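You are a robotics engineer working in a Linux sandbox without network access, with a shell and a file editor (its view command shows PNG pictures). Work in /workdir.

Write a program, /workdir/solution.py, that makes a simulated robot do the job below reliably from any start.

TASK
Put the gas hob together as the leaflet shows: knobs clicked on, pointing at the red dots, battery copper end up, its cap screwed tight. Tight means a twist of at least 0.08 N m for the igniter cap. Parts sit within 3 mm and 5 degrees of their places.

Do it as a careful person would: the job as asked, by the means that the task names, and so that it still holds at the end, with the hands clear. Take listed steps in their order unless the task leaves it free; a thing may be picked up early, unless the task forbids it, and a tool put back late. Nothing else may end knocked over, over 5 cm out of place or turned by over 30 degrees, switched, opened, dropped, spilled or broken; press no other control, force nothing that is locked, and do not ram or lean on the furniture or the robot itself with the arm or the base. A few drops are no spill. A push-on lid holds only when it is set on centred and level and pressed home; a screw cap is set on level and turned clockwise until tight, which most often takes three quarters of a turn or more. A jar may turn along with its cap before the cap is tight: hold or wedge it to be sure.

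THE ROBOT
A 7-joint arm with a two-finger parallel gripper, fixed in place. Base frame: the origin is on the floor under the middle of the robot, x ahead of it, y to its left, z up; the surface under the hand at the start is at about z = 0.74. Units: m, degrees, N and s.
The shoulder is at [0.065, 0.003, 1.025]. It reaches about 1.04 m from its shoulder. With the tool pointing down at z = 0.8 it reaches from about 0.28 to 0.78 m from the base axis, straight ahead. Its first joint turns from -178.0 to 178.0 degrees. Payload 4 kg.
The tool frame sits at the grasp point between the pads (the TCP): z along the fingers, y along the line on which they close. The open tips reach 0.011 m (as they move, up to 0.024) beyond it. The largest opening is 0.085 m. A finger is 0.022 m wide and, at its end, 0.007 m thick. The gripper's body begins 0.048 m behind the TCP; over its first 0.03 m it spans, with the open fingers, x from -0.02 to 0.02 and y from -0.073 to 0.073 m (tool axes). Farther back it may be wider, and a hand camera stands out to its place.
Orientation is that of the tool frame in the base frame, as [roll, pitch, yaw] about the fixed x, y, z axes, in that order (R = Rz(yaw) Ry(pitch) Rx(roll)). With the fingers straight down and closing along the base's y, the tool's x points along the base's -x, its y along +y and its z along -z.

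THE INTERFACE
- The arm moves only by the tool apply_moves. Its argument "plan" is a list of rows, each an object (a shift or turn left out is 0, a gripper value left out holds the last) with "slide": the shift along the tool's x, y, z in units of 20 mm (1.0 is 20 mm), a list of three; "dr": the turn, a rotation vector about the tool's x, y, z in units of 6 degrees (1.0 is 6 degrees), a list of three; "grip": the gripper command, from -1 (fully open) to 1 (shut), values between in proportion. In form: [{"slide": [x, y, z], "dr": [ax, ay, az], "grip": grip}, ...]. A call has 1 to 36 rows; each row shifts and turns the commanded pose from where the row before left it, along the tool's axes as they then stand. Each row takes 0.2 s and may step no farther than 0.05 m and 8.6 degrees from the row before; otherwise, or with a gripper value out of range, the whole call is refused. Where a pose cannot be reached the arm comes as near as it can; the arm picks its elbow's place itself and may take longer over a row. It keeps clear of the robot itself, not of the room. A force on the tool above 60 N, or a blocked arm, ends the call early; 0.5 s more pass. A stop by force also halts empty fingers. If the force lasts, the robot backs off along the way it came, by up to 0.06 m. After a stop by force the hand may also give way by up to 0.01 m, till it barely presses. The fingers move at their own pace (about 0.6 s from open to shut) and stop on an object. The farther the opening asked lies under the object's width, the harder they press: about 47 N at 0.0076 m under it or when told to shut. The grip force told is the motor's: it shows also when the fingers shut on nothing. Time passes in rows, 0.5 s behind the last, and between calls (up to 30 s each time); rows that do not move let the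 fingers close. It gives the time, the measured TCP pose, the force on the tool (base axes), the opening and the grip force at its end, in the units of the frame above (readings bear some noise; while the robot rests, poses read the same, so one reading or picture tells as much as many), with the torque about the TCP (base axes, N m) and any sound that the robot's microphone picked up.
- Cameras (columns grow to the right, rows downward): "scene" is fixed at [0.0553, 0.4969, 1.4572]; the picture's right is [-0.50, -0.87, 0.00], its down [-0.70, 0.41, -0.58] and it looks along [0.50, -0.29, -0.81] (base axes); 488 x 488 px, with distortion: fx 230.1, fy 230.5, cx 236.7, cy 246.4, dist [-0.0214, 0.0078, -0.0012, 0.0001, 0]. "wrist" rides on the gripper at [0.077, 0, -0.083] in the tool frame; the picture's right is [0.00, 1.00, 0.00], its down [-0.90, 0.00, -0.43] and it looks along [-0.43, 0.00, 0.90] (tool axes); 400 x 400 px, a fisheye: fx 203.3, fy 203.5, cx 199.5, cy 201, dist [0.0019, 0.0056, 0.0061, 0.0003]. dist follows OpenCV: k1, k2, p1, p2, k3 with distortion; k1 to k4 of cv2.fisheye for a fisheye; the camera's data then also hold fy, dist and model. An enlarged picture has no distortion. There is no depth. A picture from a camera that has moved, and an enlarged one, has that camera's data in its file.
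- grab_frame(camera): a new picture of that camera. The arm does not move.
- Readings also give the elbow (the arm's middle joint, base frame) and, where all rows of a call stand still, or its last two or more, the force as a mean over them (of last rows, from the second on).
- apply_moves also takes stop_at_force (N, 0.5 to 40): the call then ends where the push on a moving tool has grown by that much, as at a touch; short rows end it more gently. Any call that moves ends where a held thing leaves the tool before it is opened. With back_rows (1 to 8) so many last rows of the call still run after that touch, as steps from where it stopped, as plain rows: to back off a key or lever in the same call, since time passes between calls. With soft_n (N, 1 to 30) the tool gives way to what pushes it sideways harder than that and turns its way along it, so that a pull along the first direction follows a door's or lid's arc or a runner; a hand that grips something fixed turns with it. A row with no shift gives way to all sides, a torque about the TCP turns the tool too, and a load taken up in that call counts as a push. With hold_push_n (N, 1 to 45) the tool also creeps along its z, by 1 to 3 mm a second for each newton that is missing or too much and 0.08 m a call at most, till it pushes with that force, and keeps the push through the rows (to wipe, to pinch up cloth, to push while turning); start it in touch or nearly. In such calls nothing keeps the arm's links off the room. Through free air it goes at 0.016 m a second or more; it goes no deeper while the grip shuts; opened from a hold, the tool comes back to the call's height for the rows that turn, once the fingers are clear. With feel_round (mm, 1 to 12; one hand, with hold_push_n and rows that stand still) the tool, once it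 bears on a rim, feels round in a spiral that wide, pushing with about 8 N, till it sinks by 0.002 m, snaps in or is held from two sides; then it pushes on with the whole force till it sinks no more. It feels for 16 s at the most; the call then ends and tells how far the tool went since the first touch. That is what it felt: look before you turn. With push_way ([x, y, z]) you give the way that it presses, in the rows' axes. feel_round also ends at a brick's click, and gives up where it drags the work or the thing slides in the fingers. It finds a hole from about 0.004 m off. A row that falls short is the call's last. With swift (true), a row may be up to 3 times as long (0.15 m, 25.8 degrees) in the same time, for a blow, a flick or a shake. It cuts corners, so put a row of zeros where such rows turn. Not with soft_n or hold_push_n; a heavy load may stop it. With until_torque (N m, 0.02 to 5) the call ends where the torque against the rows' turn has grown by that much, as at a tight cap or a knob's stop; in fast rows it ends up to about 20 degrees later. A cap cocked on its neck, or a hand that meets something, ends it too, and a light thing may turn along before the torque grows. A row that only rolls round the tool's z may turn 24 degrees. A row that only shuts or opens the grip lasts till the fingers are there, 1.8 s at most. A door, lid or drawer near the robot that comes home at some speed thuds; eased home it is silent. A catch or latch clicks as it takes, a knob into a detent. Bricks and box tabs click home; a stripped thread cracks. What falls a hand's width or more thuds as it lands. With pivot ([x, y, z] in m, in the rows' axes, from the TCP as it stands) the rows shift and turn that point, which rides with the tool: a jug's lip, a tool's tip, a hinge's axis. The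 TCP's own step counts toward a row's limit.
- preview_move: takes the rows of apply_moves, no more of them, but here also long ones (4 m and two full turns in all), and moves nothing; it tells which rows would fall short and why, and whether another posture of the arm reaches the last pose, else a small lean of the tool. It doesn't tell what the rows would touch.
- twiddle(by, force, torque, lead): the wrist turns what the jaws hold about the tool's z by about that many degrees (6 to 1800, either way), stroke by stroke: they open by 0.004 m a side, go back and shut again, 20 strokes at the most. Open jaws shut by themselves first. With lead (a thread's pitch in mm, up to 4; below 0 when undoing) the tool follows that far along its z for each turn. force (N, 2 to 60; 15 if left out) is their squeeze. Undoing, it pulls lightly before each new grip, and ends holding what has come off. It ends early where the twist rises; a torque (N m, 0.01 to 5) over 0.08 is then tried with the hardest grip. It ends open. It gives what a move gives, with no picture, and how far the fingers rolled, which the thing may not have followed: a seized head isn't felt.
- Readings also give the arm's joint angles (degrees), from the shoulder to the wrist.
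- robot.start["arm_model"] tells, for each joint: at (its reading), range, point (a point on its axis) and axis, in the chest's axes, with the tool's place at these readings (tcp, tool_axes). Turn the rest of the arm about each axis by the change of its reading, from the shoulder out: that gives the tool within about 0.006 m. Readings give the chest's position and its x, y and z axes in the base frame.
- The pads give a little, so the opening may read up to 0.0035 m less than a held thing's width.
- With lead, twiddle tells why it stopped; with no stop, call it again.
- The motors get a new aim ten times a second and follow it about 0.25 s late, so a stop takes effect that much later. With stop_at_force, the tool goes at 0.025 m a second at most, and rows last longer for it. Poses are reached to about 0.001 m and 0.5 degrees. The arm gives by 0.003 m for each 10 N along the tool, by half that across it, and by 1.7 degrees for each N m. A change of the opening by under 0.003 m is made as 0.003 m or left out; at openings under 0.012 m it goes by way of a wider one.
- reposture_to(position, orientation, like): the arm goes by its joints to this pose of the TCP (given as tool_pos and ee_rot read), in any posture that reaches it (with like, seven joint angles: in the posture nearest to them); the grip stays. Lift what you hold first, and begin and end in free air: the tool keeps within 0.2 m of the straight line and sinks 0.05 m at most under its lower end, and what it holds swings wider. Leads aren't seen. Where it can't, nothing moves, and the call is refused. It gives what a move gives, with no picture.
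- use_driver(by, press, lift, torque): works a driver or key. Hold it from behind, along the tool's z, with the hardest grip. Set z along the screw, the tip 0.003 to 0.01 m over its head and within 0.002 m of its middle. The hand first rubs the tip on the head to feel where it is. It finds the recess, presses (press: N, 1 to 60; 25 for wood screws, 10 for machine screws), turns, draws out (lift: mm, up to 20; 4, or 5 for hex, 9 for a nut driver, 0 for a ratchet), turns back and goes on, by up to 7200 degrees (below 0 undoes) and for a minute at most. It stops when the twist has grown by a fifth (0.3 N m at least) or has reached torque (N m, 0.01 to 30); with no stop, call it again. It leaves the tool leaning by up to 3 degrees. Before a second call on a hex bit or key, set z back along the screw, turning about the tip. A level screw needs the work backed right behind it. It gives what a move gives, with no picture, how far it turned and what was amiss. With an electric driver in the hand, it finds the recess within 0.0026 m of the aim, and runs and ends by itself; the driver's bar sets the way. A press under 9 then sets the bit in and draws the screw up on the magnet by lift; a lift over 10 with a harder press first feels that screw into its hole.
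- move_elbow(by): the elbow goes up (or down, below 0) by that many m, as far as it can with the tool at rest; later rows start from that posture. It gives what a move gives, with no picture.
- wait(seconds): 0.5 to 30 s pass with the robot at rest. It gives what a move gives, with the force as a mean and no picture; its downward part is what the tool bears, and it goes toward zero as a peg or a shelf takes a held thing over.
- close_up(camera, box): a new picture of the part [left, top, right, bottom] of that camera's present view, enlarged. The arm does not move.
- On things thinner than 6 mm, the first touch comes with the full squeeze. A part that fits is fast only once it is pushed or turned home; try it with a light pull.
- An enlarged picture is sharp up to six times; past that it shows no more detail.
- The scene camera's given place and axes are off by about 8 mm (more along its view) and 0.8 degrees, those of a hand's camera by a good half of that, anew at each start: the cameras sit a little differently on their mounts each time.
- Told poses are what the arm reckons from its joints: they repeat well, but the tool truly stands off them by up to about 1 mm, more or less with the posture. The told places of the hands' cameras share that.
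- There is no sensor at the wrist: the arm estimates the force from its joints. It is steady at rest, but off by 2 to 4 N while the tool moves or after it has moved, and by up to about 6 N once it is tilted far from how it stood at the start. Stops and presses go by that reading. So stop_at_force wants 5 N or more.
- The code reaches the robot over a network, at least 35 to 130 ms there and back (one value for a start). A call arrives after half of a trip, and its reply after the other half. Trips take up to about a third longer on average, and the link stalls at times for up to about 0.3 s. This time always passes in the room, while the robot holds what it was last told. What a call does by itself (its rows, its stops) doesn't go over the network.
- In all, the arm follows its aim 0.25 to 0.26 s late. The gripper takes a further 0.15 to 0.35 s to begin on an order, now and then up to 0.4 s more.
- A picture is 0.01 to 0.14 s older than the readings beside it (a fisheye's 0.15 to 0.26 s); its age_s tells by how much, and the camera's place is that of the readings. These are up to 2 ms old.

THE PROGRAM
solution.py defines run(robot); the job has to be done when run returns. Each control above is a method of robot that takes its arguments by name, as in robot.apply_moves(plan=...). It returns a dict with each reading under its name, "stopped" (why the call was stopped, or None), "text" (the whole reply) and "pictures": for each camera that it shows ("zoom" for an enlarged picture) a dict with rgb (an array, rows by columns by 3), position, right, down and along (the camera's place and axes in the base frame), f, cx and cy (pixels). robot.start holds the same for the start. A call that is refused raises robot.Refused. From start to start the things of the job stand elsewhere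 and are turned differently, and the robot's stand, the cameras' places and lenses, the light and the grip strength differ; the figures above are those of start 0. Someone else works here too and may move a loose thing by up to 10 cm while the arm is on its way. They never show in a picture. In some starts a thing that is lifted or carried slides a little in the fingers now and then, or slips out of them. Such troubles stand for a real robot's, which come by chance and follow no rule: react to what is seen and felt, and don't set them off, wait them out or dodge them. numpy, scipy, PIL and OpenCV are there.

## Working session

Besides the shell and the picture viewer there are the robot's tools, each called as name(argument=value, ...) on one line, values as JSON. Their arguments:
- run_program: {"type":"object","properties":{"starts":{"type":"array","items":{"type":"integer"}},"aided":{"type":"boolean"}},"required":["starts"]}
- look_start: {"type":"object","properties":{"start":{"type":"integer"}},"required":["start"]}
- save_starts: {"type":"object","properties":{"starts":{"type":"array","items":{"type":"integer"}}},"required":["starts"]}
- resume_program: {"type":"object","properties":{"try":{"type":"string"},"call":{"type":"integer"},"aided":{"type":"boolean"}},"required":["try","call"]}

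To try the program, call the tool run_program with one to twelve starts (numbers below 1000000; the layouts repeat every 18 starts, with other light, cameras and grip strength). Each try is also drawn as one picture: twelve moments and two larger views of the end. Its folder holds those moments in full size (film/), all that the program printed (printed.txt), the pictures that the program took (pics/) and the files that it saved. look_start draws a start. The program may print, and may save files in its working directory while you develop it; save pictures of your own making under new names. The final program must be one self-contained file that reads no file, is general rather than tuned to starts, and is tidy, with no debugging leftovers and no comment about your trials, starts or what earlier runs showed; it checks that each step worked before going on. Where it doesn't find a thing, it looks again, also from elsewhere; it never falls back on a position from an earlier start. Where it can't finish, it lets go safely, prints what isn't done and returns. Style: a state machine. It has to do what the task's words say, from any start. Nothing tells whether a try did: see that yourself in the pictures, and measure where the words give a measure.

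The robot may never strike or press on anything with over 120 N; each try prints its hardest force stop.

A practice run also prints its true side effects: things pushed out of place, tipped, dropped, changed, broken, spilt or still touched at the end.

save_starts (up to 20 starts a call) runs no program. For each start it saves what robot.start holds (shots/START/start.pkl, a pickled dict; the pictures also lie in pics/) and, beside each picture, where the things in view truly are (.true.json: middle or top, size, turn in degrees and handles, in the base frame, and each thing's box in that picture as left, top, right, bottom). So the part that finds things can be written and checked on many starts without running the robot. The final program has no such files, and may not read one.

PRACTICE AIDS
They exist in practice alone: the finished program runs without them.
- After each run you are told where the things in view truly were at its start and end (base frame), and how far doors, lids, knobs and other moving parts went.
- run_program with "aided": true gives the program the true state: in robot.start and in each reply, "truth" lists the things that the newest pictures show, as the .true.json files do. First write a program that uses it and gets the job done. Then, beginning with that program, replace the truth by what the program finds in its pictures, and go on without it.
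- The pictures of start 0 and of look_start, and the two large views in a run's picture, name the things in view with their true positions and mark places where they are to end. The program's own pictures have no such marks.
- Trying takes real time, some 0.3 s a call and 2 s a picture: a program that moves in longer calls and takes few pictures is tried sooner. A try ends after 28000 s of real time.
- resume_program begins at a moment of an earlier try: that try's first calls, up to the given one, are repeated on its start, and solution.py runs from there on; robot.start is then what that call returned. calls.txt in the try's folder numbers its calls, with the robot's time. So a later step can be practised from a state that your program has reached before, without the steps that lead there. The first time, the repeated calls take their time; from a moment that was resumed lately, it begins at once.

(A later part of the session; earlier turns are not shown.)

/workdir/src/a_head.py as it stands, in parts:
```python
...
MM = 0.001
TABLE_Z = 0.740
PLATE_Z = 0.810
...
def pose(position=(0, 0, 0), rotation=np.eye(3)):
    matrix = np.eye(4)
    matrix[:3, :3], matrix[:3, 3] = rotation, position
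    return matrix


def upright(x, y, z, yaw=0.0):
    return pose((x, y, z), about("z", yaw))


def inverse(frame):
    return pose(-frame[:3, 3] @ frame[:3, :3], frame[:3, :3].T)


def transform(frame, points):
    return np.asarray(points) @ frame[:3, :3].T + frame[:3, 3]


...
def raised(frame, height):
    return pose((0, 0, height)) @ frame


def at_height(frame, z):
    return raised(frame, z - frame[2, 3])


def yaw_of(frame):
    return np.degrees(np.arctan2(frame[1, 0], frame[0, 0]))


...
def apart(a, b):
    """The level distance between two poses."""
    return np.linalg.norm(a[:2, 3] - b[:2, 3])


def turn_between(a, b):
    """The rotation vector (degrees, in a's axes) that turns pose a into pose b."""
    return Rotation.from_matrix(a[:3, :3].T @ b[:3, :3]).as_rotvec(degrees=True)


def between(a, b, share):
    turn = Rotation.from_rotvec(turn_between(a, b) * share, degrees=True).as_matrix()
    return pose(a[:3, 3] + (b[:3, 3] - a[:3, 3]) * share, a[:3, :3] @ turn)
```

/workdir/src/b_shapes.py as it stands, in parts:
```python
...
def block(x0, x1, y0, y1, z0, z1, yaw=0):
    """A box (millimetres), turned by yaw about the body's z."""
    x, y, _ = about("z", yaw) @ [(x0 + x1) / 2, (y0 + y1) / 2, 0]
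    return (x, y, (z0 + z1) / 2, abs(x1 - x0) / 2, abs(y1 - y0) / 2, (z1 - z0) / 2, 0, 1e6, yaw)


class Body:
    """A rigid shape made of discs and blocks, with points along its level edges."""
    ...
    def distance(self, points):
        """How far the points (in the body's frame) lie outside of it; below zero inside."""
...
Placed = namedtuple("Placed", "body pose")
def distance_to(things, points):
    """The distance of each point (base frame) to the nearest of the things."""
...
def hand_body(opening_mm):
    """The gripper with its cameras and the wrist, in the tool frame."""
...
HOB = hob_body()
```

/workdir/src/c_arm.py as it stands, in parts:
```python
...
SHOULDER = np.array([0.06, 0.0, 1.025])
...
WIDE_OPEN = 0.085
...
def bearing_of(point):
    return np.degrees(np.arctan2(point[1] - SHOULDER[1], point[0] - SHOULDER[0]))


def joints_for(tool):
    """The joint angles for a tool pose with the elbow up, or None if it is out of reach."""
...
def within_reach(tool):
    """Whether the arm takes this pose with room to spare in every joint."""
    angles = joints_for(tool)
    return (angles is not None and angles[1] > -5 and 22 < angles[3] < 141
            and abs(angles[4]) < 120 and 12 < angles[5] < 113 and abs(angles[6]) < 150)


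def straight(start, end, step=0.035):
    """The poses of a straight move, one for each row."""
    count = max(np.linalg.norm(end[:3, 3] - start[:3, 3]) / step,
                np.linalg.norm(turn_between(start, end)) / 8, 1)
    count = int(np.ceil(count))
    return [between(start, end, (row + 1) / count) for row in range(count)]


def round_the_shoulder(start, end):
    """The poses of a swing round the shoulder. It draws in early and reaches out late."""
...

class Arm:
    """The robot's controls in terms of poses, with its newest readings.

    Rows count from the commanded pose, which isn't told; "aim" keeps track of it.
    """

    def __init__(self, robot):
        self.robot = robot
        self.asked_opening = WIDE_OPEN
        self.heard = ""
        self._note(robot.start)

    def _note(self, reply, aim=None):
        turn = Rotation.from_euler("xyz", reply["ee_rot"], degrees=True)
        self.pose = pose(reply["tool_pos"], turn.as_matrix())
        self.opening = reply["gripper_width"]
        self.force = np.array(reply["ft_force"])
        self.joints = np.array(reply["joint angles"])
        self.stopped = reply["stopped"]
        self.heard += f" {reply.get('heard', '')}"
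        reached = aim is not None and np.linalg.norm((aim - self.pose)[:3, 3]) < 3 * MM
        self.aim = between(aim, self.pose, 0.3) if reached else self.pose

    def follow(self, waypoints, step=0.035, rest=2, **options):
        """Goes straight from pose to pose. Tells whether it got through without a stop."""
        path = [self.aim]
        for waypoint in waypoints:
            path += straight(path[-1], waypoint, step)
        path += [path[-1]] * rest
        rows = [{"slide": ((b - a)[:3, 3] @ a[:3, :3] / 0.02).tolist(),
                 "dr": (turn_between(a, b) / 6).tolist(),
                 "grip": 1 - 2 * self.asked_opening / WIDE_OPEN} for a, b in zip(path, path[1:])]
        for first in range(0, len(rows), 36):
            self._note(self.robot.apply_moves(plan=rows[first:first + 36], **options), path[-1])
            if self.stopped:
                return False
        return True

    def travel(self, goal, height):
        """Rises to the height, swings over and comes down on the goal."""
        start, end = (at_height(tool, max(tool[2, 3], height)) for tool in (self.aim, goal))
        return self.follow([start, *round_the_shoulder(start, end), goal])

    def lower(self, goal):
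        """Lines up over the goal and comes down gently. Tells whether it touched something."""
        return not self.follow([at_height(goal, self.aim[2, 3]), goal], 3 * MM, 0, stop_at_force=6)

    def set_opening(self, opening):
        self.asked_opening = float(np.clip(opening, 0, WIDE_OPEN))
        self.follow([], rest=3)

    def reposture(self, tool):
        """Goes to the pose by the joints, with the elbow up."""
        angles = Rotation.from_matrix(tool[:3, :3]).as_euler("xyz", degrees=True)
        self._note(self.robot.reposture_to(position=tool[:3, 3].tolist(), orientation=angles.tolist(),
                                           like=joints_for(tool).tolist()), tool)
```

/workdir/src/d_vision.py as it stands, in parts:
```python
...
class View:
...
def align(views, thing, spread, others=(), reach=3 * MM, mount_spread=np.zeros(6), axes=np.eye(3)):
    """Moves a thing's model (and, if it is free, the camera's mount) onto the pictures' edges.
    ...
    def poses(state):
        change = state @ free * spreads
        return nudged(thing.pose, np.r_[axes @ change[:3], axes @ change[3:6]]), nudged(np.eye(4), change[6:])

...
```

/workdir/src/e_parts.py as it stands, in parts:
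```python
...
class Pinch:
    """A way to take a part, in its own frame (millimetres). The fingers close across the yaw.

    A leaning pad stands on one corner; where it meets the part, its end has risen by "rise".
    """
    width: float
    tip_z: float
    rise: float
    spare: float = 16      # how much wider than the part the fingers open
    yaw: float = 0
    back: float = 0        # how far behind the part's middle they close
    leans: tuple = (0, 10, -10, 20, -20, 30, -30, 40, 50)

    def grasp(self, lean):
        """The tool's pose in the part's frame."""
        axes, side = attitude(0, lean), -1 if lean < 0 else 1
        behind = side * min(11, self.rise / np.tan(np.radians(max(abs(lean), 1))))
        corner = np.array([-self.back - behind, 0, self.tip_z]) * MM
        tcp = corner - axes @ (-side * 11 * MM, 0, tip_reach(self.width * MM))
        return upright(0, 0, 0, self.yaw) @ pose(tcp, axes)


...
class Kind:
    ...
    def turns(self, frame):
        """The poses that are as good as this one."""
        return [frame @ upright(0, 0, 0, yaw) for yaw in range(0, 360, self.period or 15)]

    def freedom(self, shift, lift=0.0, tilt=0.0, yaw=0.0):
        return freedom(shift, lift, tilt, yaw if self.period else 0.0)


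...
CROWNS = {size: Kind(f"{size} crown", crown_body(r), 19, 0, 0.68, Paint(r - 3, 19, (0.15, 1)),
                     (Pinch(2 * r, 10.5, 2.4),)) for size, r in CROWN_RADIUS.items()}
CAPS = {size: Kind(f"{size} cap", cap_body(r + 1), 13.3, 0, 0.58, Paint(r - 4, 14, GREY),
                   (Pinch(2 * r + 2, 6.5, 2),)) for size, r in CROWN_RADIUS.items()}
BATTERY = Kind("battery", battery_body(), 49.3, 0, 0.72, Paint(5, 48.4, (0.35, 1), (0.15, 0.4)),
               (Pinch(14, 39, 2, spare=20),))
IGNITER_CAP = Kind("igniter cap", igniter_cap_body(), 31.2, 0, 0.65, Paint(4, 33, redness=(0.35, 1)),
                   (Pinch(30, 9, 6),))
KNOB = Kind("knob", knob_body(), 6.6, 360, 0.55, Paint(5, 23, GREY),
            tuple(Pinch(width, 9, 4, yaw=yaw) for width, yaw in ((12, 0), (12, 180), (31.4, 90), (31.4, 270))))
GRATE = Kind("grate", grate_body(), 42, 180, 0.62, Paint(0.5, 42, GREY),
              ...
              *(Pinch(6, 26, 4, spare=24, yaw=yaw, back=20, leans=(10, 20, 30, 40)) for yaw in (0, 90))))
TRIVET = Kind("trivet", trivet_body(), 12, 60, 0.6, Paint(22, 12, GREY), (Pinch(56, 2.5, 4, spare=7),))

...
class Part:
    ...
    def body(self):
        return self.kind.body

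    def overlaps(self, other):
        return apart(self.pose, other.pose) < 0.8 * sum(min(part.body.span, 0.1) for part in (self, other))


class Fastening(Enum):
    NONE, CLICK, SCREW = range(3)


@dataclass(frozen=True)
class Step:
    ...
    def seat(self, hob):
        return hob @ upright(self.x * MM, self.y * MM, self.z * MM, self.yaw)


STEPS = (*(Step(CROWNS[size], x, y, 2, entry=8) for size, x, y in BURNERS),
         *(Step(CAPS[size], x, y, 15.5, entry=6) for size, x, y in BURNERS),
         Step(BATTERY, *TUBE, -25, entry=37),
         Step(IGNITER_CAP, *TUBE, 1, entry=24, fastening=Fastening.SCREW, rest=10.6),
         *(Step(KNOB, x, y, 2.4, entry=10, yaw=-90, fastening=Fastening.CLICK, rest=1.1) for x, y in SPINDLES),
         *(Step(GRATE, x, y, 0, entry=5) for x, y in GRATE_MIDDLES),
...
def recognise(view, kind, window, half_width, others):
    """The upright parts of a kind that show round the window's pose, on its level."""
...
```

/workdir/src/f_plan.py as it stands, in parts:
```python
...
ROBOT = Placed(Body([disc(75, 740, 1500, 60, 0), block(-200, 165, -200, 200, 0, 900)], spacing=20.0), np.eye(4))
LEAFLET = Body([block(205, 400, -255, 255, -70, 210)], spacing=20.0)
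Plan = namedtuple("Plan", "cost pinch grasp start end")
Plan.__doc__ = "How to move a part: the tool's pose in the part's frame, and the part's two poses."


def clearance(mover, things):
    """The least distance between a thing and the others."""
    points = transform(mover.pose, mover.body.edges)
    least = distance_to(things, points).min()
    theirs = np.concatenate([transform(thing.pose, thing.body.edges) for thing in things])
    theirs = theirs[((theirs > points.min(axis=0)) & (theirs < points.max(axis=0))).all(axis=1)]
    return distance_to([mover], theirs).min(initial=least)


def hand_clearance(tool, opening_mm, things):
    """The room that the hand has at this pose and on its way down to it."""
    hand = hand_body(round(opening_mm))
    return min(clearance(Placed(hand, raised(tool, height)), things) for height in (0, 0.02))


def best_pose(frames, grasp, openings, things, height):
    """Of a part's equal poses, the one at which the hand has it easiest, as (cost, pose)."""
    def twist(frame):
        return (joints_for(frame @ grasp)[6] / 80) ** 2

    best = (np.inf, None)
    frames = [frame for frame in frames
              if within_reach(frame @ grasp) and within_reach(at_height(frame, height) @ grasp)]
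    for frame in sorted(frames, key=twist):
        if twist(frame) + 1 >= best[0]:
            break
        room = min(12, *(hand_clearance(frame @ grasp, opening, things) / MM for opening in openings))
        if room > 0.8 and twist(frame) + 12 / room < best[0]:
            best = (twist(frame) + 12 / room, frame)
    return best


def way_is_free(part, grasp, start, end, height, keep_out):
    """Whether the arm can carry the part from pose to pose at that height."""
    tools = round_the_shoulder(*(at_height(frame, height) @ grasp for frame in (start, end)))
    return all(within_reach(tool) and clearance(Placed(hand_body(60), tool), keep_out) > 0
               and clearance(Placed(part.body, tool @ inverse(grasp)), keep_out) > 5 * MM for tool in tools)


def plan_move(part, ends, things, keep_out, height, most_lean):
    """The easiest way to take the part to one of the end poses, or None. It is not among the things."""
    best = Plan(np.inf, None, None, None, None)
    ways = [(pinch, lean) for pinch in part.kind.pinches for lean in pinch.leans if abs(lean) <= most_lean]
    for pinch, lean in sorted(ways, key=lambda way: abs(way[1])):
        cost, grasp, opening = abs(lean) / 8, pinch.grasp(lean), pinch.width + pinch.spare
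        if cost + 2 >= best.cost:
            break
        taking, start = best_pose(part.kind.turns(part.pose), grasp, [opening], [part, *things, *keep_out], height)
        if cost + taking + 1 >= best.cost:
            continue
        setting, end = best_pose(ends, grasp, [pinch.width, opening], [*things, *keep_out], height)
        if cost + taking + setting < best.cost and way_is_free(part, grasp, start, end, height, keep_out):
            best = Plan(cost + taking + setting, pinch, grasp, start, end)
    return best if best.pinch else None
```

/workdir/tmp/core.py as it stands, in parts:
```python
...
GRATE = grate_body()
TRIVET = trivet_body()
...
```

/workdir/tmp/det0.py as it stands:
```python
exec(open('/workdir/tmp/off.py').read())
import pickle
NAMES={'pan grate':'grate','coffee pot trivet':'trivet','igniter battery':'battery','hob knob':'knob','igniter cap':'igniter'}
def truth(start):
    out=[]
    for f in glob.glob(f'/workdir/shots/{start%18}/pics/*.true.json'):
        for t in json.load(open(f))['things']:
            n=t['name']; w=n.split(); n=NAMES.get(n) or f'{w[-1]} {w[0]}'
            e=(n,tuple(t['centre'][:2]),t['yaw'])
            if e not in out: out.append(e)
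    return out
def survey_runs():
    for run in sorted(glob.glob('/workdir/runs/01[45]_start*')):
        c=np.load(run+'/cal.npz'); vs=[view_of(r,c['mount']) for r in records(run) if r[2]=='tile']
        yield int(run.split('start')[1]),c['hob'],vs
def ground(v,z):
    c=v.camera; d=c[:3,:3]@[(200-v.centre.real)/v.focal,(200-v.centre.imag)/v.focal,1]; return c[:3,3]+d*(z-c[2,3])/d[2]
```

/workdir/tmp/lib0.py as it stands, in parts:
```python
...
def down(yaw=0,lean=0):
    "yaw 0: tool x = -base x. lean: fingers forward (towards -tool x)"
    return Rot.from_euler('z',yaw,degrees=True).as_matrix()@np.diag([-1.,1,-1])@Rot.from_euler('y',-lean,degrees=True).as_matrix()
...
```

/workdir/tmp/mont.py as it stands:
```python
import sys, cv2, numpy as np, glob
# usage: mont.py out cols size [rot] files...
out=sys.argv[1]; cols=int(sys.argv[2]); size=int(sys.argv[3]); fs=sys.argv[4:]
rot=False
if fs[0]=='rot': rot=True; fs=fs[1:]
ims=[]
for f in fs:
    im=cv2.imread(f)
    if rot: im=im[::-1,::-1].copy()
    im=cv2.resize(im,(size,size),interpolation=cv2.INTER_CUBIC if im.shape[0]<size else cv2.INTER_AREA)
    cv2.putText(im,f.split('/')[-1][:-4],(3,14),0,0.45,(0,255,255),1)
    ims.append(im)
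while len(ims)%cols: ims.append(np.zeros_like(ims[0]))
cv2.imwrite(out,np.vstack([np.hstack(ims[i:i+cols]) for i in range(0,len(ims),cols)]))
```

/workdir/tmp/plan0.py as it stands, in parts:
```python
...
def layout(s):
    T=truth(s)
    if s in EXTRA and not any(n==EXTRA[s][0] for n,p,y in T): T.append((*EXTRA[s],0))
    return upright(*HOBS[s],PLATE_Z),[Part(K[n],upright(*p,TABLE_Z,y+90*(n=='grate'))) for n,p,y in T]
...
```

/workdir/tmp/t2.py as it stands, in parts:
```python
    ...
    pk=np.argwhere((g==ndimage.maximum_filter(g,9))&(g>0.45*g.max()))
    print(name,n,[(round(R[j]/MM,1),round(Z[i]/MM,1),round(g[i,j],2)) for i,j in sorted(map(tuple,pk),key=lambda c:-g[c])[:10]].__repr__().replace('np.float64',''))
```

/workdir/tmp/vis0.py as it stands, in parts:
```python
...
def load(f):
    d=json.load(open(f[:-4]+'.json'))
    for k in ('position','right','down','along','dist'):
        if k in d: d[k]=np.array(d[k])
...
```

```bash
cd /workdir; cat > tmp/plan1.py <<'E'
exec(open('/workdir/tmp/plan0.py').read())
for s in (0,1,17):
  hob,loose=layout(s); fitted=[Part(st.kind,st.seat(hob)) for st in STEPS[:14]]; ko=[ROBOT,Placed(LEAFLET,hob)]
  for st in STEPS[14:16]:
    p=min([p for p in loose if p.kind is GRATE],key=lambda p:apart(p.pose,st.seat(hob))); height=PLATE_Z+0.05
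    print(s,np.round(p.pose[:2,3],2),round(yaw_of(p.pose)),'gap to leaflet',clearance(p,ko))
    for pinch in GRATE.pinches:
      for l in pinch.leans[:3]:
        g=pinch.grasp(l); o=pinch.width+pinch.spare
        a=best_pose(GRATE.turns(p.pose),g,[o],[p,Placed(HOB,hob),*ko],height); b=best_pose(GRATE.turns(st.seat(hob)),g,[pinch.width,o],[Placed(HOB,hob),*fitted,*ko],height)
        txt=''
        if a[1] is not None and b[1] is not None:
            tools=round_the_shoulder(*(at_height(f,height)@g for f in (a[1],b[1])))
            txt=(all(within_reach(t) for t in tools),round(min(clearance(Placed(hand_body(60),t),ko) for t in tools),3),round(min(clearance(Placed(p.body,t@inverse(g)),ko) for t in tools),3),round(yaw_of(a[1])),round(yaw_of(b[1])))
        print('   ',pinch.yaw,l,round(a[0],1),round(b[0],1),txt)
E
OMP_NUM_THREADS=1 python tmp/plan1.py | sed 's/np.float64//g'; python tmp/mont.py tmp/m.png 2 700 runs/015_start19/pics/003_zoom.png runs/015_start19/pics/000_scene.png
```

```text
0 [0.61 0.43] -2 gap to leaflet 0.022636737811642826
    45 0 inf 1.1 
    135 0 inf 1.7 
    0 10 2.2 1.3 (True, (0.095), (-0.004), -2, 0)
    0 20 2.2 1.8 (True, (0.112), (-0.005), -2, 0)
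    0 30 3.5 3.0 (True, (0.127), (-0.005), -2, 0)
    90 10 2.4 2.1 (True, (0.064), (-0.005), -2, 0)
    90 20 2.4 2.7 (True, (0.056), (-0.005), -2, 0)
    90 30 3.6 3.3 (True, (0.052), (-0.005), -2, 0)
0 [ 0.61 -0.33] 3 gap to leaflet 0.02525013913543772
    45 0 2.7 1.3 (True, (0.051), (-0.007), 3, 0)
    135 0 1.8 1.3 (True, (0.082), (-0.007), -177, 180)
    0 10 2.1 1.0 (True, (0.091), (-0.007), 3, 0)
    0 20 2.2 inf 
    0 30 3.7 inf 
    90 10 2.6 2.8 (True, (0.065), (-0.009), -177, 180)
    90 20 2.7 3.3 (True, (0.055), (-0.008), -177, 180)
    90 30 4.0 3.7 (True, (0.052), (-0.006), -177, 180)
1 [0.7  0.45] -9 gap to leaflet 0.026606192243086968
    45 0 inf 1.1 
    135 0 inf 1.7 
    0 10 inf 1.3 
    0 20 2.1 1.8 (True, (0.07), (-0.037), -9, 0)
    0 30 3.2 3.0 (True, (0.085), (-0.037), -9, 0)
    90 10 inf 2.1 
    90 20 2.2 2.7 (True, (0.011), (-0.036), -9, 0)
    90 30 3.3 3.3 (True, (0.001), (-0.036), -9, 0)
1 [ 0.7  -0.33] 5 gap to leaflet 0.022570641302910255
    45 0 inf 1.3 
    135 0 inf 1.3 
    0 10 2.1 1.0 (True, (0.039), (-0.047), 5, 0)
    0 20 2.0 inf 
    0 30 3.2 inf 
    90 10 2.5 2.8 (True, (0.007), (-0.045), -175, 180)
    90 20 4.2 3.3 (True, (-0.004), (-0.044), -175, 180)
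    90 30 inf 3.7 
17 [0.56 0.18] 1 gap to leaflet 0.032775843700749596
    45 0 1.8 1.4 (True, (0.091), (-0.0), 1, 0)
    135 0 2.4 1.2 (True, (0.059), (-0.0), -179, 180)
    0 10 1.9 1.2 (True, (0.105), (-0.001), 1, 0)
    0 20 2.2 inf 
    0 30 inf inf 
    90 10 3.1 2.7 (True, (0.072), (-0.005), 1, 180)
    90 20 3.4 3.3 (True, (0.063), (-0.006), 1, 180)
    90 30 4.7 3.8 (False, (0.059), (-0.006), 1, 180)
17 [ 0.58 -0.63] -7 gap to leaflet 0.09169978734385731
    45 0 inf 2.0 
    135 0 inf 1.0 
    0 10 inf 1.4 
    0 20 inf 1.9 
    0 30 3.0 3.1 (True, (0.128), (-0.014), -7, 0)
    90 10 inf 1.9 
    90 20 inf 2.5 
    90 30 inf 3.2 
```

View /workdir/tmp/m.png

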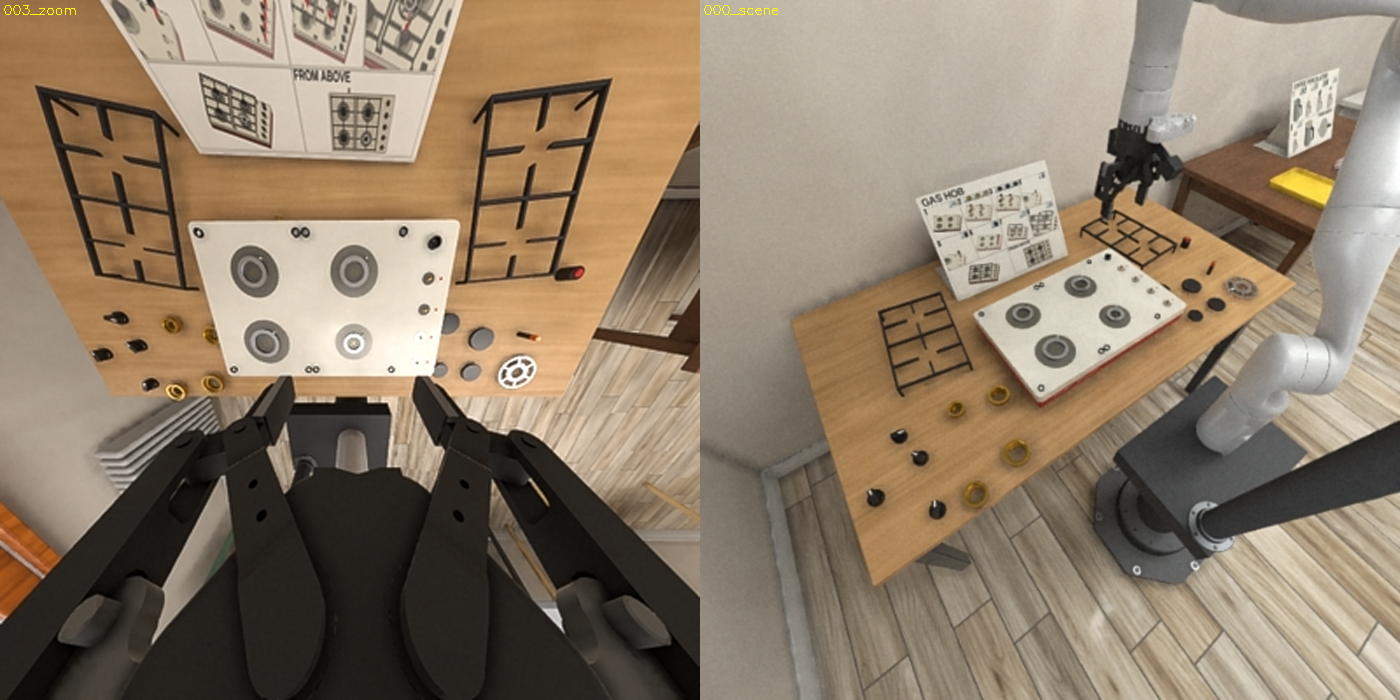

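```bash
cd /workdir; cat > tmp/plan2.py <<'E'
exec(open('/workdir/tmp/plan0.py').read())
hob=upright(.5,0,PLATE_Z); fitted=[Part(st.kind,st.seat(hob)) for st in STEPS[:16]]; st=STEPS[16]; P=st.seat(hob)
for pinch in (Pinch(56,2.5,4,spare=7),Pinch(56,4,4,spare=7),Pinch(56,5,3,spare=7),Pinch(56,4,5,spare=6)):
  for l in (0,10,20,30,40):
    g=pinch.grasp(l)
    print(pinch.tip_z,pinch.rise,l,'self',round(hand_clearance(P@g,63,[Part(TRIVET,P)])*1000,1),[[round(hand_clearance(f@g,o,fitted)*1000,1) for o in (56,63)] for f in TRIVET.turns(P)[:3]])
for i in (0,3,4,7,8,9,10,14,15):
  st=STEPS[i]; P=st.seat(hob); fitted=[Placed(HOB,hob)]+[Part(s.kind,s.seat(hob)) for s in STEPS[:i]]
  for pinch in st.kind.pinches:
    print(st.kind.name,pinch.yaw,[(l,[round(max(hand_clearance(f@pinch.grasp(l),o,fitted) for f in st.kind.turns(P)[::1 if st.kind.period else 3])*1000,1) for o in (pinch.width,pinch.width+pinch.spare)]) for l in pinch.leans if l>=0])
E
OMP_NUM_THREADS=1 python tmp/plan2.py | sed 's/np.float64//g; s/[()]//g'
```

```text
2.5 4 0 self 3.5 [[1.7, 3.9], [-3.0, -2.9], [1.7, 3.9]]
2.5 4 10 self 2.5 [[0.8, 3.3], [-2.9, -1.5], [0.8, 3.3]]
2.5 4 20 self 0.7 [[0.1, 2.4], [-1.5, 0.1], [0.1, 2.4]]
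2.5 4 30 self 2.3 [[2.7, 4.5], [-1.9, -0.4], [2.7, 4.5]]
2.5 4 40 self 0.9 [[3.1, 4.8], [-2.3, -0.7], [3.1, 4.8]]
4 4 0 self 3.5 [[1.7, 3.9], [-3.0, -1.4], [1.7, 3.9]]
4 4 10 self 2.7 [[1.1, 3.6], [-1.6, 0.0], [1.1, 3.6]]
4 4 20 self 1.2 [[0.5, 2.9], [-0.1, 1.5], [0.5, 2.9]]
4 4 30 self 3.1 [[3.5, 5.0], [-0.6, 0.9], [3.5, 5.0]]
4 4 40 self 2.4 [[4.1, 5.5], [-1.2, 0.4], [4.1, 5.5]]
5 3 0 self 3.5 [[1.7, 3.9], [-2.0, -0.4], [1.7, 3.9]]
5 3 10 self 2.9 [[1.3, 3.7], [-0.6, 1.0], [1.3, 3.7]]
5 3 20 self 3.5 [[3.5, 5.0], [-0.1, 1.5], [3.5, 5.0]]
5 3 30 self 3.5 [[5.5, 6.5], [-0.6, 0.9], [5.5, 6.5]]
5 3 40 self 3.5 [[5.7, 6.7], [-1.2, 0.4], [5.7, 6.7]]
4 5 0 self 3.5 [[1.7, 3.9], [-3.0, -1.4], [1.7, 3.9]]
4 5 10 self 2.7 [[1.1, 3.6], [-1.6, 0.0], [1.1, 3.6]]
4 5 20 self 1.2 [[0.5, 2.9], [-0.1, 1.5], [0.5, 2.9]]
4 5 30 self 1.7 [[2.0, 4.1], [0.2, 1.8], [2.0, 4.1]]
4 5 40 self 1.9 [[3.2, 4.8], [-0.4, 1.2], [3.2, 4.8]]
large crown 0 [0, [2.5, 9.2], 10, [3.0, 10.2], 20, [2.5, 10.1], 30, [2.5, 10.2], 40, [2.5, 10.1], 50, [2.5, 9.7]]
small crown 0 [0, [2.5, 8.0], 10, [3.1, 9.2], 20, [2.6, 8.9], 30, [2.5, 9.1], 40, [2.5, 9.2], 50, [2.5, 9.1]]
large cap 0 [0, [1.4, 10.6], 10, [2.5, 11.6], 20, [2.5, 11.3], 30, [3.0, 11.4], 40, [3.0, 11.4], 50, [3.0, 11.4]]
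small cap 0 [0, [1.4, 9.8], 10, [2.7, 10.7], 20, [2.5, 10.4], 30, [3.0, 10.5], 40, [3.0, 10.6], 50, [3.0, 10.7]]
battery 0 [0, [2.0, 7.2], 10, [2.6, 8.2], 20, [2.0, 8.0], 30, [2.0, 8.1], 40, [2.0, 8.4], 50, [2.0, 8.6]]
igniter cap 0 [0, [4.6, 11.8], 10, [4.6, 11.8], 20, [4.9, 11.7], 30, [5.5, 11.6], 40, [5.2, 11.4], 50, [4.9, 11.2]]
knob 0 [0, [3.0, 11.0], 10, [3.0, 11.0], 20, [3.7, 11.3], 30, [4.1, 11.6], 40, [3.4, 11.2], 50, [3.3, 11.2]]
knob 180 [0, [3.0, 11.0], 10, [3.0, 11.0], 20, [3.7, 11.3], 30, [4.1, 11.6], 40, [3.4, 11.2], 50, [3.3, 11.2]]
knob 90 [0, [11.4, 13.3], 10, [11.4, 13.2], 20, [11.4, 13.1], 30, [11.4, 13.0], 40, [11.4, 12.8], 50, [11.4, 12.6]]
knob 270 [0, [11.4, 13.3], 10, [11.4, 13.2], 20, [11.4, 13.1], 30, [11.4, 13.0], 40, [11.4, 12.8], 50, [7.0, 9.7]]
grate 45 [0, [19.3, 14.9]]
grate 135 [0, [19.3, 14.9]]
grate 0 [10, [14.5, 17.0], 20, [13.5, 16.0], 30, [15.5, 17.8], 40, [14.9, 17.1]]
grate 90 [10, [26.0, 21.0], 20, [26.0, 21.9], 30, [26.0, 22.5], 40, [26.0, 23.2]]
grate 45 [0, [23.2, 18.9]]
grate 135 [0, [23.2, 18.9]]
grate 0 [10, [19.4, 21.0], 20, [18.2, 20.7], 30, [19.8, 22.2], 40, [18.8, 21.0]]
grate 90 [10, [26.0, 25.0], 20, [26.0, 25.7], 30, [26.0, 26.3], 40, [26.0, 26.4]]
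```

```bash
cd /workdir; python - <<'E'
s=open('/workdir/src/e_parts.py').read()
s=s.replace('''    leans: tuple = (0, 10, -10, 20, -20, 30, -30, 40, 50)
''','''    leans: tuple = (0, 10, -10, 20, -20, 30, -30, 40, 50, 57)
    cost: float = 0        # how much less it is liked than the part's best pinch
''')
s=s.replace('''            tuple(Pinch(width, 9, 4, yaw=yaw) for width, yaw in ((12, 0), (12, 180), (31.4, 90), (31.4, 270))))''','''            (*(Pinch(12, 9, 4, yaw=yaw) for yaw in (0, 180)),
             *(Pinch(31.4, 9, 4, yaw=yaw, cost=3) for yaw in (90, 270))))''')
s=s.replace('Pinch(56, 2.5, 4, spare=7)','Pinch(56, 4.5, 3, spare=7)')
s=s.replace('''class Fastening(Enum):
    NONE, CLICK, SCREW = range(3)
''','''class Fastening(Enum):
    """How a part is made fast. The value is the most that the hand may lean for it."""
    NONE, CLICK, SCREW = 40, 20, 0
''')
open('/workdir/src/e_parts.py','w').write(s)

s=open('/workdir/src/c_arm.py').read()
s=s[:s.index('class Arm')]+'''class Arm:
    """The robot's controls in terms of poses, with its newest readings.

    Rows count from the commanded pose, which isn't told; "aim" keeps track of it.
    """

    def __init__(self, robot):
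        self.robot = robot
        self.asked_opening = WIDE_OPEN
        self.heard = ""
        self._note(robot.start)

    def _note(self, reply, aim=None):
        turn = Rotation.from_euler("xyz", reply["ee_rot"], degrees=True)
        self.pose = pose(reply["tool_pos"], turn.as_matrix())
        self.opening = reply["gripper_width"]
        self.joints = np.array(reply["joint angles"])
        self.stopped = reply["stopped"] or ""
        self.heard += f" {reply.get('heard', '')}"
        self.aim = between(aim, self.pose, 0.3) if aim is not None and self.is_at(aim, 3 * MM) else self.pose

    def is_at(self, tool, tolerance):
        return (np.linalg.norm((tool - self.pose)[:3, 3]) < tolerance
                and np.linalg.norm(turn_between(tool, self.pose)) < tolerance / MM)

    def follow(self, waypoints, step=0.035, rest=2, **options):
        """Goes straight from pose to pose. Tells whether it got through without a stop."""
        path = [self.aim]
        for waypoint in waypoints:
            path += straight(path[-1], waypoint, step)
        path += [path[-1]] * rest
        rows = [{"slide": ((b - a)[:3, 3] @ a[:3, :3] / 0.02).tolist(),
                 "dr": (turn_between(a, b) / 6).tolist(),
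                 "grip": 1 - 2 * self.asked_opening / WIDE_OPEN} for a, b in zip(path, path[1:])]
        for first in range(0, len(rows), 36):
            end = path[min(first + 36, len(rows))]
            self._note(self.robot.apply_moves(plan=rows[first:first + 36], **options), end)
            if self.stopped or not self.is_at(end, 10 * MM):
                return False
        return True

    def travel(self, goal, height=PLATE_Z + 0.1):
        """Rises to the height, swings over and comes down on the goal."""
        start, end = (at_height(tool, max(tool[2, 3], height)) for tool in (self.aim, goal))
        return self.follow([start, *round_the_shoulder(start, end), goal])

    def rise(self, height):
        return self.follow([raised(self.aim, height)], step=0.015)

    def lower(self, goal):
        """Lines up over the goal and comes down gently. Tells whether it got there untouched."""
        return self.follow([at_height(goal, self.aim[2, 3]), goal], 4 * MM, 0, stop_at_force=6)

    def press(self, force, **options):
        """Pushes straight down."""
        self.follow([], rest=12, hold_push_n=force, push_way=(-self.aim[2, :3]).tolist(), **options)

    def set_opening(self, opening):
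        self.asked_opening = float(np.clip(opening, 0, WIDE_OPEN))
        self.follow([], rest=3)

    def twiddle(self, **options):
        self._note(self.robot.twiddle(**options))
        self.asked_opening = self.opening

    def reposture(self, tool):
        """Goes to the pose by the joints, with the elbow up."""
        angles = Rotation.from_matrix(tool[:3, :3]).as_euler("xyz", degrees=True)
        self._note(self.robot.reposture_to(position=tool[:3, 3].tolist(), orientation=angles.tolist(),
                                           like=joints_for(tool).tolist()), tool)
'''
open('/workdir/src/c_arm.py','w').write(s)

s=open('/workdir/src/f_plan.py').read()
s=s.replace('''LEAFLET = Body([block(205, 400, -255, 255, -70, 210)], spacing=20.0)
Plan = namedtuple("Plan", "cost pinch grasp start end")
Plan.__doc__ = "How to move a part: the tool's pose in the part's frame, and the part's two poses."
''','''LEAFLET = Body([block(205, 400, -255, 255, -70, 210)], spacing=20.0)
TABLE = Body([block(-280, 540, -720, 720, -100, -70)], spacing=100.0)


@dataclass
class Move:
    """How a part gets from its start pose to its end pose."""
    cost: float
    pinch: Pinch
    grasp: np.ndarray      # the tool's pose in the part's frame
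    start: np.ndarray
    end: np.ndarray
    way: list              # the tool's poses while it carries the part
''')
s=s[:s.index('def best_pose')]+'''def best_pose(frames, grasp, openings, things, height):
    """Of a part's equally good poses, the one that is easiest for the hand, as (cost, pose)."""
    def twist(frame):
        return (joints_for(frame @ grasp)[6] / 80) ** 2

    best = (np.inf, None)
    frames = [frame for frame in frames
              if within_reach(frame @ grasp) and within_reach(at_height(frame, height) @ grasp)]
    for frame in sorted(frames, key=twist):
        if twist(frame) >= best[0]:
            break
        room = min(10, *(hand_clearance(frame @ grasp, opening, things) / MM for opening in openings))
        cost = twist(frame) + 12 / (max(room, 0) + 2) - 1
        if room > 0.8 and cost < best[0]:
            best = (cost, frame)
    return best


def free_way(body, grasp, start, end, keep_out):
    """The tool's poses for carrying a body in a swing, or else in two straight legs; or None."""
    corner = pose((end[0, 3], *start[1:3, 3]), start[:3, :3])
    start, corner, end = (frame @ grasp for frame in (start, corner, end))
    for way in (round_the_shoulder(start, end), straight(start, corner) + straight(corner, end)):
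        if all(within_reach(tool) and clearance(Placed(hand_body(60), tool), keep_out) > 0
               and clearance(Placed(body, tool @ inverse(grasp)), keep_out) > 5 * MM for tool in way):
            return [start, *way]
    return None


def plan_move(part, ends, things, keep_out, height, most_lean=90):
    """The easiest move of a part to one of the end poses, carried at the height; or None."""
    best, least = None, np.inf
    ways = [(pinch.cost + abs(lean) / 5, pinch, lean)
            for pinch in part.kind.pinches for lean in pinch.leans if abs(lean) <= most_lean]
    for cost, pinch, lean in sorted(ways, key=lambda way: way[0]):
        if cost >= least:
            break
        grasp, opening = pinch.grasp(lean), pinch.width + pinch.spare
        taking, start = best_pose(part.kind.turns(part.pose), grasp, [opening], [part, *things, *keep_out], height)
        if cost + taking >= least:
            continue
        setting, end = best_pose(ends, grasp, [pinch.width, opening], [*things, *keep_out], height)
        cost += taking + setting
        way = cost < least and free_way(part.body, grasp, at_height(start, height), at_height(end, height), keep_out)
        if way:
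            best, least = Move(cost, pinch, grasp, start, end, way), cost
    return best
'''
open('/workdir/src/f_plan.py','w').write(s)
E
cat > src/g_scene.py <<'E'


# ---------------------------------------------------------------- what is known of the room

class Scene:
    """The hob, the parts fitted to it so far, and the loose parts as they were last seen."""

    def __init__(self, hob):
        self.hob = hob
        self.fitted, self.loose = [], []
        self.table = Placed(TABLE, hob)
        self.keep_out = [ROBOT, Placed(LEAFLET, hob)]

    @property
    def steps_left(self):
        return STEPS[len(self.fitted):]

    def things(self, but=None):
        return [Placed(HOB, self.hob), *self.fitted, *(part for part in self.loose if part is not but)]

    def on_table(self, x, y):
        """The point of the table at these millimetres of the hob's frame."""
        return transform(self.hob, (x * MM, y * MM, TABLE_Z - PLATE_Z))

    def carrying_height(self):
        """The height of a carried part's foot: just over all that stands on the hob."""
        tops = [part.pose[2, 3] + part.body.height for part in self.fitted + self.loose]
        return max([PLATE_Z + HOB.height, *tops]) + 15 * MM

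    def notice(self, view, middle, half_width, on_hob_too=False):
        """Brings the loose parts up to date with what the view shows round the middle."""
        def gone(part):
            fit = align([view], part, part.kind.freedom(2, yaw=3), self.things(but=part))
            return fit.shown > 0.75 and fit.support < part.kind.least_support - 0.1

        parts = [part for part in self.loose if not gone(part)]
        grounds = [(self.table, TABLE_Z), (Placed(HOB, self.hob), PLATE_Z)][:1 + on_hob_too]
        for kind, (ground, z) in product(dict.fromkeys(step.kind for step in self.steps_left), grounds):
            found = recognise(view, kind, upright(*middle[:2], z), half_width, [Placed(HOB, self.hob)])
            parts += [part for part in found if distance_to([ground], part.pose[None, :3, 3]) < MM]
        self.loose = []
        for part in sorted(parts, key=lambda part: -part.quality):
            if not any(part.overlaps(other) for other in self.loose + self.fitted if other.kind is not GRATE
                       or other in self.loose):
                self.loose.append(part)

    def plan_fitting(self, part, step):
        ends = part.kind.turns(raised(step.seat(self.hob), step.rest * MM))
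        return plan_move(part, ends, [self.table, *self.things(but=part)], self.keep_out,
                         self.carrying_height(), step.fastening.value)

    def plan_setting_down(self, part):
        """A move to a free spot of the table, where the part can be taken afresh from above."""
        things = self.things(but=part)
        spots = [self.on_table(x, side * y) for x, side, y in product((-150, -70, 10), (-1, 1), (350, 430, 510))]
        spots = [spot for spot in spots if 0.4 < np.linalg.norm(spot[:2] - SHOULDER[:2]) < 0.65
                 and np.linalg.norm(spot - part.pose[:3, 3]) > 0.03
                 and all(thing.body.distance(transform(inverse(thing.pose), spot)) > part.body.span + 0.04
                         for thing in things)]
        for spot in sorted(spots, key=lambda spot: np.linalg.norm(spot - part.pose[:3, 3])):
            ends = [upright(*spot, yaw) for yaw in range(0, 360, 15)]
            move = plan_move(part, ends, [self.table, *things], self.keep_out, self.carrying_height())
            if move:
                return move
        return None
E
cat > tmp/plan0.py <<'E'
exec(open('/workdir/tmp/det0.py').read())
K={**{f'crown {s}':k for s,k in CROWNS.items()},**{f'cap {s}':k for s,k in CAPS.items()},'battery':BATTERY,'igniter':IGNITER_CAP,'knob':KNOB,'grate':GRATE,'trivet':TRIVET}
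HOBS={0:(.5,.05),1:(.5,.05),7:(.45,-.1),3:(.45,.1),5:(.5,.05),6:(.55,0),8:(.5,.05),9:(.55,-.05),12:(.5,0),14:(.55,.05),17:(.45,-.2)}
EXTRA={0:('igniter',(.5845,-.4905)),7:('battery',(.32,-.54)),12:('igniter',(.7,-.6)),17:('igniter',(.54,-.81)),6:('igniter',(.71,-.61)),14:('igniter',(.73,-.55)),8:('igniter',(.7,-.55)),3:('igniter',(.58,-.46)),5:('igniter',(.58,-.52))}
def layout(s):
    T=truth(s)
    if s in EXTRA and not any(n==EXTRA[s][0] for n,p,y in T): T.append((*EXTRA[s],0))
    return upright(*HOBS[s],PLATE_Z),[Part(K[n],upright(*p,TABLE_Z,y+90*(n=='grate'))) for n,p,y in T]
def heading(t): return np.degrees(np.arctan2(t[0,1],-t[1,1]))
def lean(t): return np.degrees(np.arctan2(t[2,0],-t[2,2]))
if __name__=='__main__' and sys.argv[0].endswith('plan0.py'):
  for s in HOBS:
    hob,loose=layout(s); sc=Scene(hob); sc.loose=loose; out=[]; t0=time.time()
    for st in STEPS:
        c=[p for p in sc.loose if p.kind is st.kind]
        if c:
            p=min(c,key=lambda p:apart(p.pose,st.seat(hob)))
            r=np.linalg.norm(p.pose[:2,3]-SHOULDER[:2]); txt=f'{st.kind.name[:2]}{st.kind.name[-2:]} {r:.2f} '
            pl=sc.plan_fitting(p,st)
            if not pl:
                pl=sc.plan_setting_down(p)
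                if pl: txt+=f'S{lean(pl.grasp):.0f} '; p.pose=pl.end; pl=sc.plan_fitting(p,st)
            if not pl or lean(pl.grasp) or pl.cost>5 or 'S' in txt: out.append(txt+(f'L{lean(pl.grasp):.0f} c{pl.cost:.0f}' if pl else 'NONE'))
            sc.loose.remove(p)
        sc.fitted.append(Part(st.kind,st.seat(hob)))
    print(s,round(time.time()-t0),' | '.join(out),flush=True)
E
OMP_NUM_THREADS=1 python tmp/plan0.py
```

```text
0 5 igap 0.72 S10 L0 c1 | knob 0.79 S20 L0 c5 | knob 0.69 L0 c5 | knob 0.84 S30 L0 c3 | grte 0.70 L10 c3
1 4 knob 0.73 L10 c7 | knob 0.76 L20 c9 | grte 0.78 L20 c5 | grte 0.73 L10 c3
7 4 smwn 0.18 L-20 c8 | igap 0.81 S20 L0 c1 | knob 0.47 L0 c5 | grte 0.76 L20 c6 | tret 0.74 L10 c6
3 4 smwn 0.27 L-10 c4 | smap 0.24 L-10 c4 | knob 0.73 L10 c5 | knob 0.84 S40 L0 c3 | grte 0.77 L20 c5
5 4 mewn 0.24 L-10 c4 | igap 0.74 S10 L0 c1 | knob 0.74 L10 c7 | knob 0.87 NONE | grte 0.72 L10 c3
6 5 mewn 0.73 L10 c4 | bary 0.82 L30 c8 | igap 0.89 S40 L0 c1 | knob 0.73 L10 c7 | knob 0.53 L0 c5 | grte 0.84 L30 c9 | grte 0.72 L10 c3
8 5 lawn 0.26 L-10 c4 | igap 0.84 S30 L0 c1 | knob 0.72 L10 c6 | knob 0.65 L0 c5 | knob 0.71 L10 c6 | knob 0.78 L20 c8 | grte 0.82 L30 c9
9 4 bary 0.81 L30 c8 | knob 0.53 L0 c5 | knob 0.75 L20 c8 | grte 0.70 L10 c3 | grte 0.77 L20 c7
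12 5 lawn 0.72 L10 c4 | mewn 0.26 L-10 c4 | bary 0.76 L20 c6 | igap 0.88 S40 L0 c1 | grte 0.81 L20 c6 | grte 0.74 L10 c4
14 5 lawn 0.73 L10 c4 | igap 0.87 S30 L0 c1 | knob 0.72 L-10 c7 | knob 0.83 S30 L0 c3 | grte 0.82 L30 c9
17 4 lawn 0.23 L-10 c4 | laap 0.71 L10 c4 | bary 0.89 L40 c12 | igap 0.94 NONE | grte 0.82 L30 c9 | tret 0.83 L30 c10
```

```bash
cd /workdir; grep -h "out of reach" runs/*/log.txt | cut -c1-330 | head; echo; grep -ho "q \[[^]]*\]" runs/*/log.txt | awk -F, '{print $4+0, $0}' | sort -n | head -5; python - <<'E'
exec(open('/workdir/tmp/off.py').read())
import pickle
st=pickle.load(open('/workdir/shots/0/start.pkl','rb')); print([ (j['range']) for j in st['arm_model']['joints']] if 'joints' in st['arm_model'] else st['arm_model'])
E
```

```text
1 apply plan=12 t302.8 [574.8, -473.8, 944.8] [179.9, -0.2, -42.8] F [3.0, 0.7, -1.8] M [-0.24, 0.42, -0.1] w 50.4 g 0.0 q [-43, 71, 12, 1, -12, 107, 0]  [('out of reach, approached as far as the arm can', 'row 8 (row 8: joint 4 at its end (1 is at the shoulder); short by 0.02 m and 0.0 degrees)')]
10 apply plan=18 t312.8 [582.2, -488.5, 896.2] [179.6, -0.5, -42.9] F [1.9, -1.1, -0.6] M [0.23, -0.03, -0.09] w 30.0 g 47.2 q [-43, 75, 17, 2, -16, 103, 0]  [('out of reach, approached as far as the arm can', 'row 4 (row 4: joint 4 at its end (1 is at the shoulder); short by 0.011 m and 0.0 degrees)')]

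1 q [-43, 71, 12, 1, -12, 107, 0]
2 q [-43, 75, 17, 2, -16, 103, 0]
20 q [-41, 75, 12, 20, -12, 86, 2]
21 q [-41, 74, 12, 21, -11, 85, 3]
21 q [-41, 74, 12, 21, -12, 85, 3]
{'at': [119.88, -42.34, 78.84, 85.88, 42.38, 100.48, 144.56], 'range': [[-175.0, 175.0], [-126.0, 126.0], [-175.0, 175.0], [2.0, 145.0], [-175.0, 175.0], [-117.0, 117.0], [-175.0, 175.0]], 'point': [[0.06, 0.0, -0.1284], [0.0647, 0.0027, 0.0], [0.1408, -0.117, 0.1555], [0.208, -0.2365, 0.3152], [0.3717, -0.1144, 0.3576], [0.4565, -0.054, 0.377], [0.4568, -0.0541, 0.2095]], 'axis': [[0.0, 0.0, 1.0], [-0.8671, -0.4982, 0.0], [-0.3355, 0.584, -0.7392], [-0.5291, 0.5324, 0.6608], [-0.8015, -0.5693, -0.1831], [-0.5787, 0.8155, -0.0025], [-0.0024, 0.0013, 1.0]], 'slides': [False, False, False, False, False, False, False], 'tcp': [0.4571, -0.0542, 0.0675], 'tool_axes': [[-1.0, 0.0014, -0.0024], [0.0014, 1.0, -0.0013], [0.0024, -0.0013, -1.0]]}
```

```bash
cd /workdir; python - <<'E'
s=open('/workdir/src/g_scene.py').read()
s=s[:s.index('    def plan_setting_down')]+'''    def plan_setting_down(self, part):
        """A move to a free spot of the table, as near as may be to where the arm reaches best."""
        def awkwardness(point):
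            return abs(np.linalg.norm(point[:2] - SHOULDER[:2]) - 0.55)

        things = self.things(but=part)
        grid = product(range(-210, 100, 60), (-1, 1), range(330, 640, 60))
        spots = [self.on_table(x, side * y) for x, side, y in grid]
        spots = [spot for spot in spots if awkwardness(spot) < max(0.1, awkwardness(part.pose[:3, 3]) - 0.05)
                 and spot[1] * part.pose[1, 3] > -0.05 and np.linalg.norm(spot - part.pose[:3, 3]) > 0.03
                 and all(thing.body.distance(transform(inverse(thing.pose), spot)) > part.body.span + 0.04
                         for thing in things)]
        for spot in sorted(spots, key=awkwardness):
            ends = [upright(*spot, yaw) for yaw in range(0, 360, 15)]
            move = plan_move(part, ends, [self.table, *things], self.keep_out, self.carrying_height())
            if move:
                return move
        return None
'''
open('/workdir/src/g_scene.py','w').write(s)
s=open('/workdir/tmp/plan0.py').read()
s=s.replace('''            if not pl:
                pl=sc.plan_setting_down(p)
                if pl: txt+=f'S{lean(pl.grasp):.0f} '; p.pose=pl.end; pl=sc.plan_fitting(p,st)''','''            for _ in range(3):
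              if not pl:
                pl=sc.plan_setting_down(p)
                if pl: txt+=f'S{lean(pl.grasp):.0f}>{np.linalg.norm(pl.end[:2,3]-SHOULDER[:2]):.2f} '; p.pose=pl.end; pl=sc.plan_fitting(p,st)''')
open('/workdir/tmp/plan0.py','w').write(s)
E
OMP_NUM_THREADS=1 python tmp/plan0.py | grep -o "^[0-9]* [0-9]*\|[a-z]* [0-9.]* S[^|]*\|[a-z]* [0-9.]* NONE" | tr '\n' ' '
```

```text
0 5 igap 0.72 S10>0.54 L0 c1  knob 0.79 S20>0.55 L0 c4  knob 0.84 S30>0.55 L0 c4  1 5 7 5 igap 0.81 S20>0.55 L0 c1  3 5 knob 0.84 S40>0.55 L0 c3  5 6 igap 0.74 S10>0.53 L0 c1  knob 0.87 NONE 6 5 igap 0.89 S40>0.56 L0 c1  8 5 igap 0.84 S30>0.53 L0 c1  9 5 12 4 igap 0.88 S40>0.57 L0 c1  14 4 igap 0.87 S30>0.54 L0 c1  knob 0.83 S30>0.55 L0 c4  17 5 igap 0.94 NONE 
```

```bash
cd /workdir; cat > tmp/plan1.py <<'E'
exec(open('/workdir/tmp/plan0.py').read())
for s,kind in ((5,KNOB),(17,IGNITER_CAP)):
    hob,loose=layout(s); sc=Scene(hob); sc.loose=[p for p in loose if p.kind in (GRATE,TRIVET)]
    p=max([p for p in loose if p.kind is kind],key=lambda p:np.linalg.norm(p.pose[:2,3]-SHOULDER[:2])); height=PLATE_Z+0.05
    print(s,np.round(p.pose[:2,3],2),round(yaw_of(p.pose)),bearing_of(p.pose[:3,3]))
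    for pinch in kind.pinches:
      for l in (40,50,57):
        g=pinch.grasp(l); o=pinch.width+pinch.spare
        for f in kind.turns(p.pose):
          j=joints_for(f@g); j2=joints_for(at_height(f,height)@g)
          if j is not None: print('  ',pinch.yaw,l,j.round(),None if j2 is None else j2.round(),round(hand_clearance(f@g,o,[sc.table,*sc.things(),p])*1000,1))
E
OMP_NUM_THREADS=1 python tmp/plan1.py
```

```text
5 [0.66 0.63] 60 46.1634424122912
   0 40 [ 42.  70.   0.  50. -29.  24.  41.] [ 42.  61.   0.  47. -20.  35.  31.] 0.8
   0 50 [ 41.  69.   0.  62. -88.  15. 100.] [ 41.  58.   0.  62. -52.  19.  63.] -5.1
   0 57 [  40.   70.    0.   68. -127.   21.  140.] [ 40.  58.   0.  69. -98.  17. 110.] -10.1
17 [ 0.54 -0.81] 0 -59.34933204294713
   0 40 [-59.  85.   0.  15.   1.  40.  -1.] None 8.0
   0 50 [-54.  80.   0.  34.  43.  24. -54.] [-54.  70.   0.  34.  31.  32. -41.] -1.6
   0 50 [-59.  77.   0.  40.   3.  12.  -4.] [-59.  68.   0.  40.   2.  23.  -2.] -2.6
   0 50 [-64.  79.   0.  35. -42.  22.  53.] [-64.  70.   0.  35. -30.  31.  39.] 0.3
   0 50 [-69.  91.   0.   7. -41.  47.  58.] [-69.  83.   0.   4. -36.  56.  49.] 6.3
   0 57 [-48.  88.   0.  22.  61.  40. -80.] [-48.  77.   0.  25.  54.  44. -71.] 0.3
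   0 57 [-53.  79.   0.  43.  81.  19. -93.] [-53.  68.   0.  45.  58.  22. -69.] -10.2
   0 57 [ -59.   77.    0.   49.  164.    3. -164.] [-59.  66.   0.  51.   7.   7.  -7.] -9.7
   0 57 [-65.  78.   0.  44. -84.  17.  95.] [-65.  68.   0.  46. -58.  20.  67.] -8.2
   0 57 [-70.  86.   0.  25. -63.  38.  82.] [-70.  75.   0.  28. -55.  42.  71.] 0.5
```

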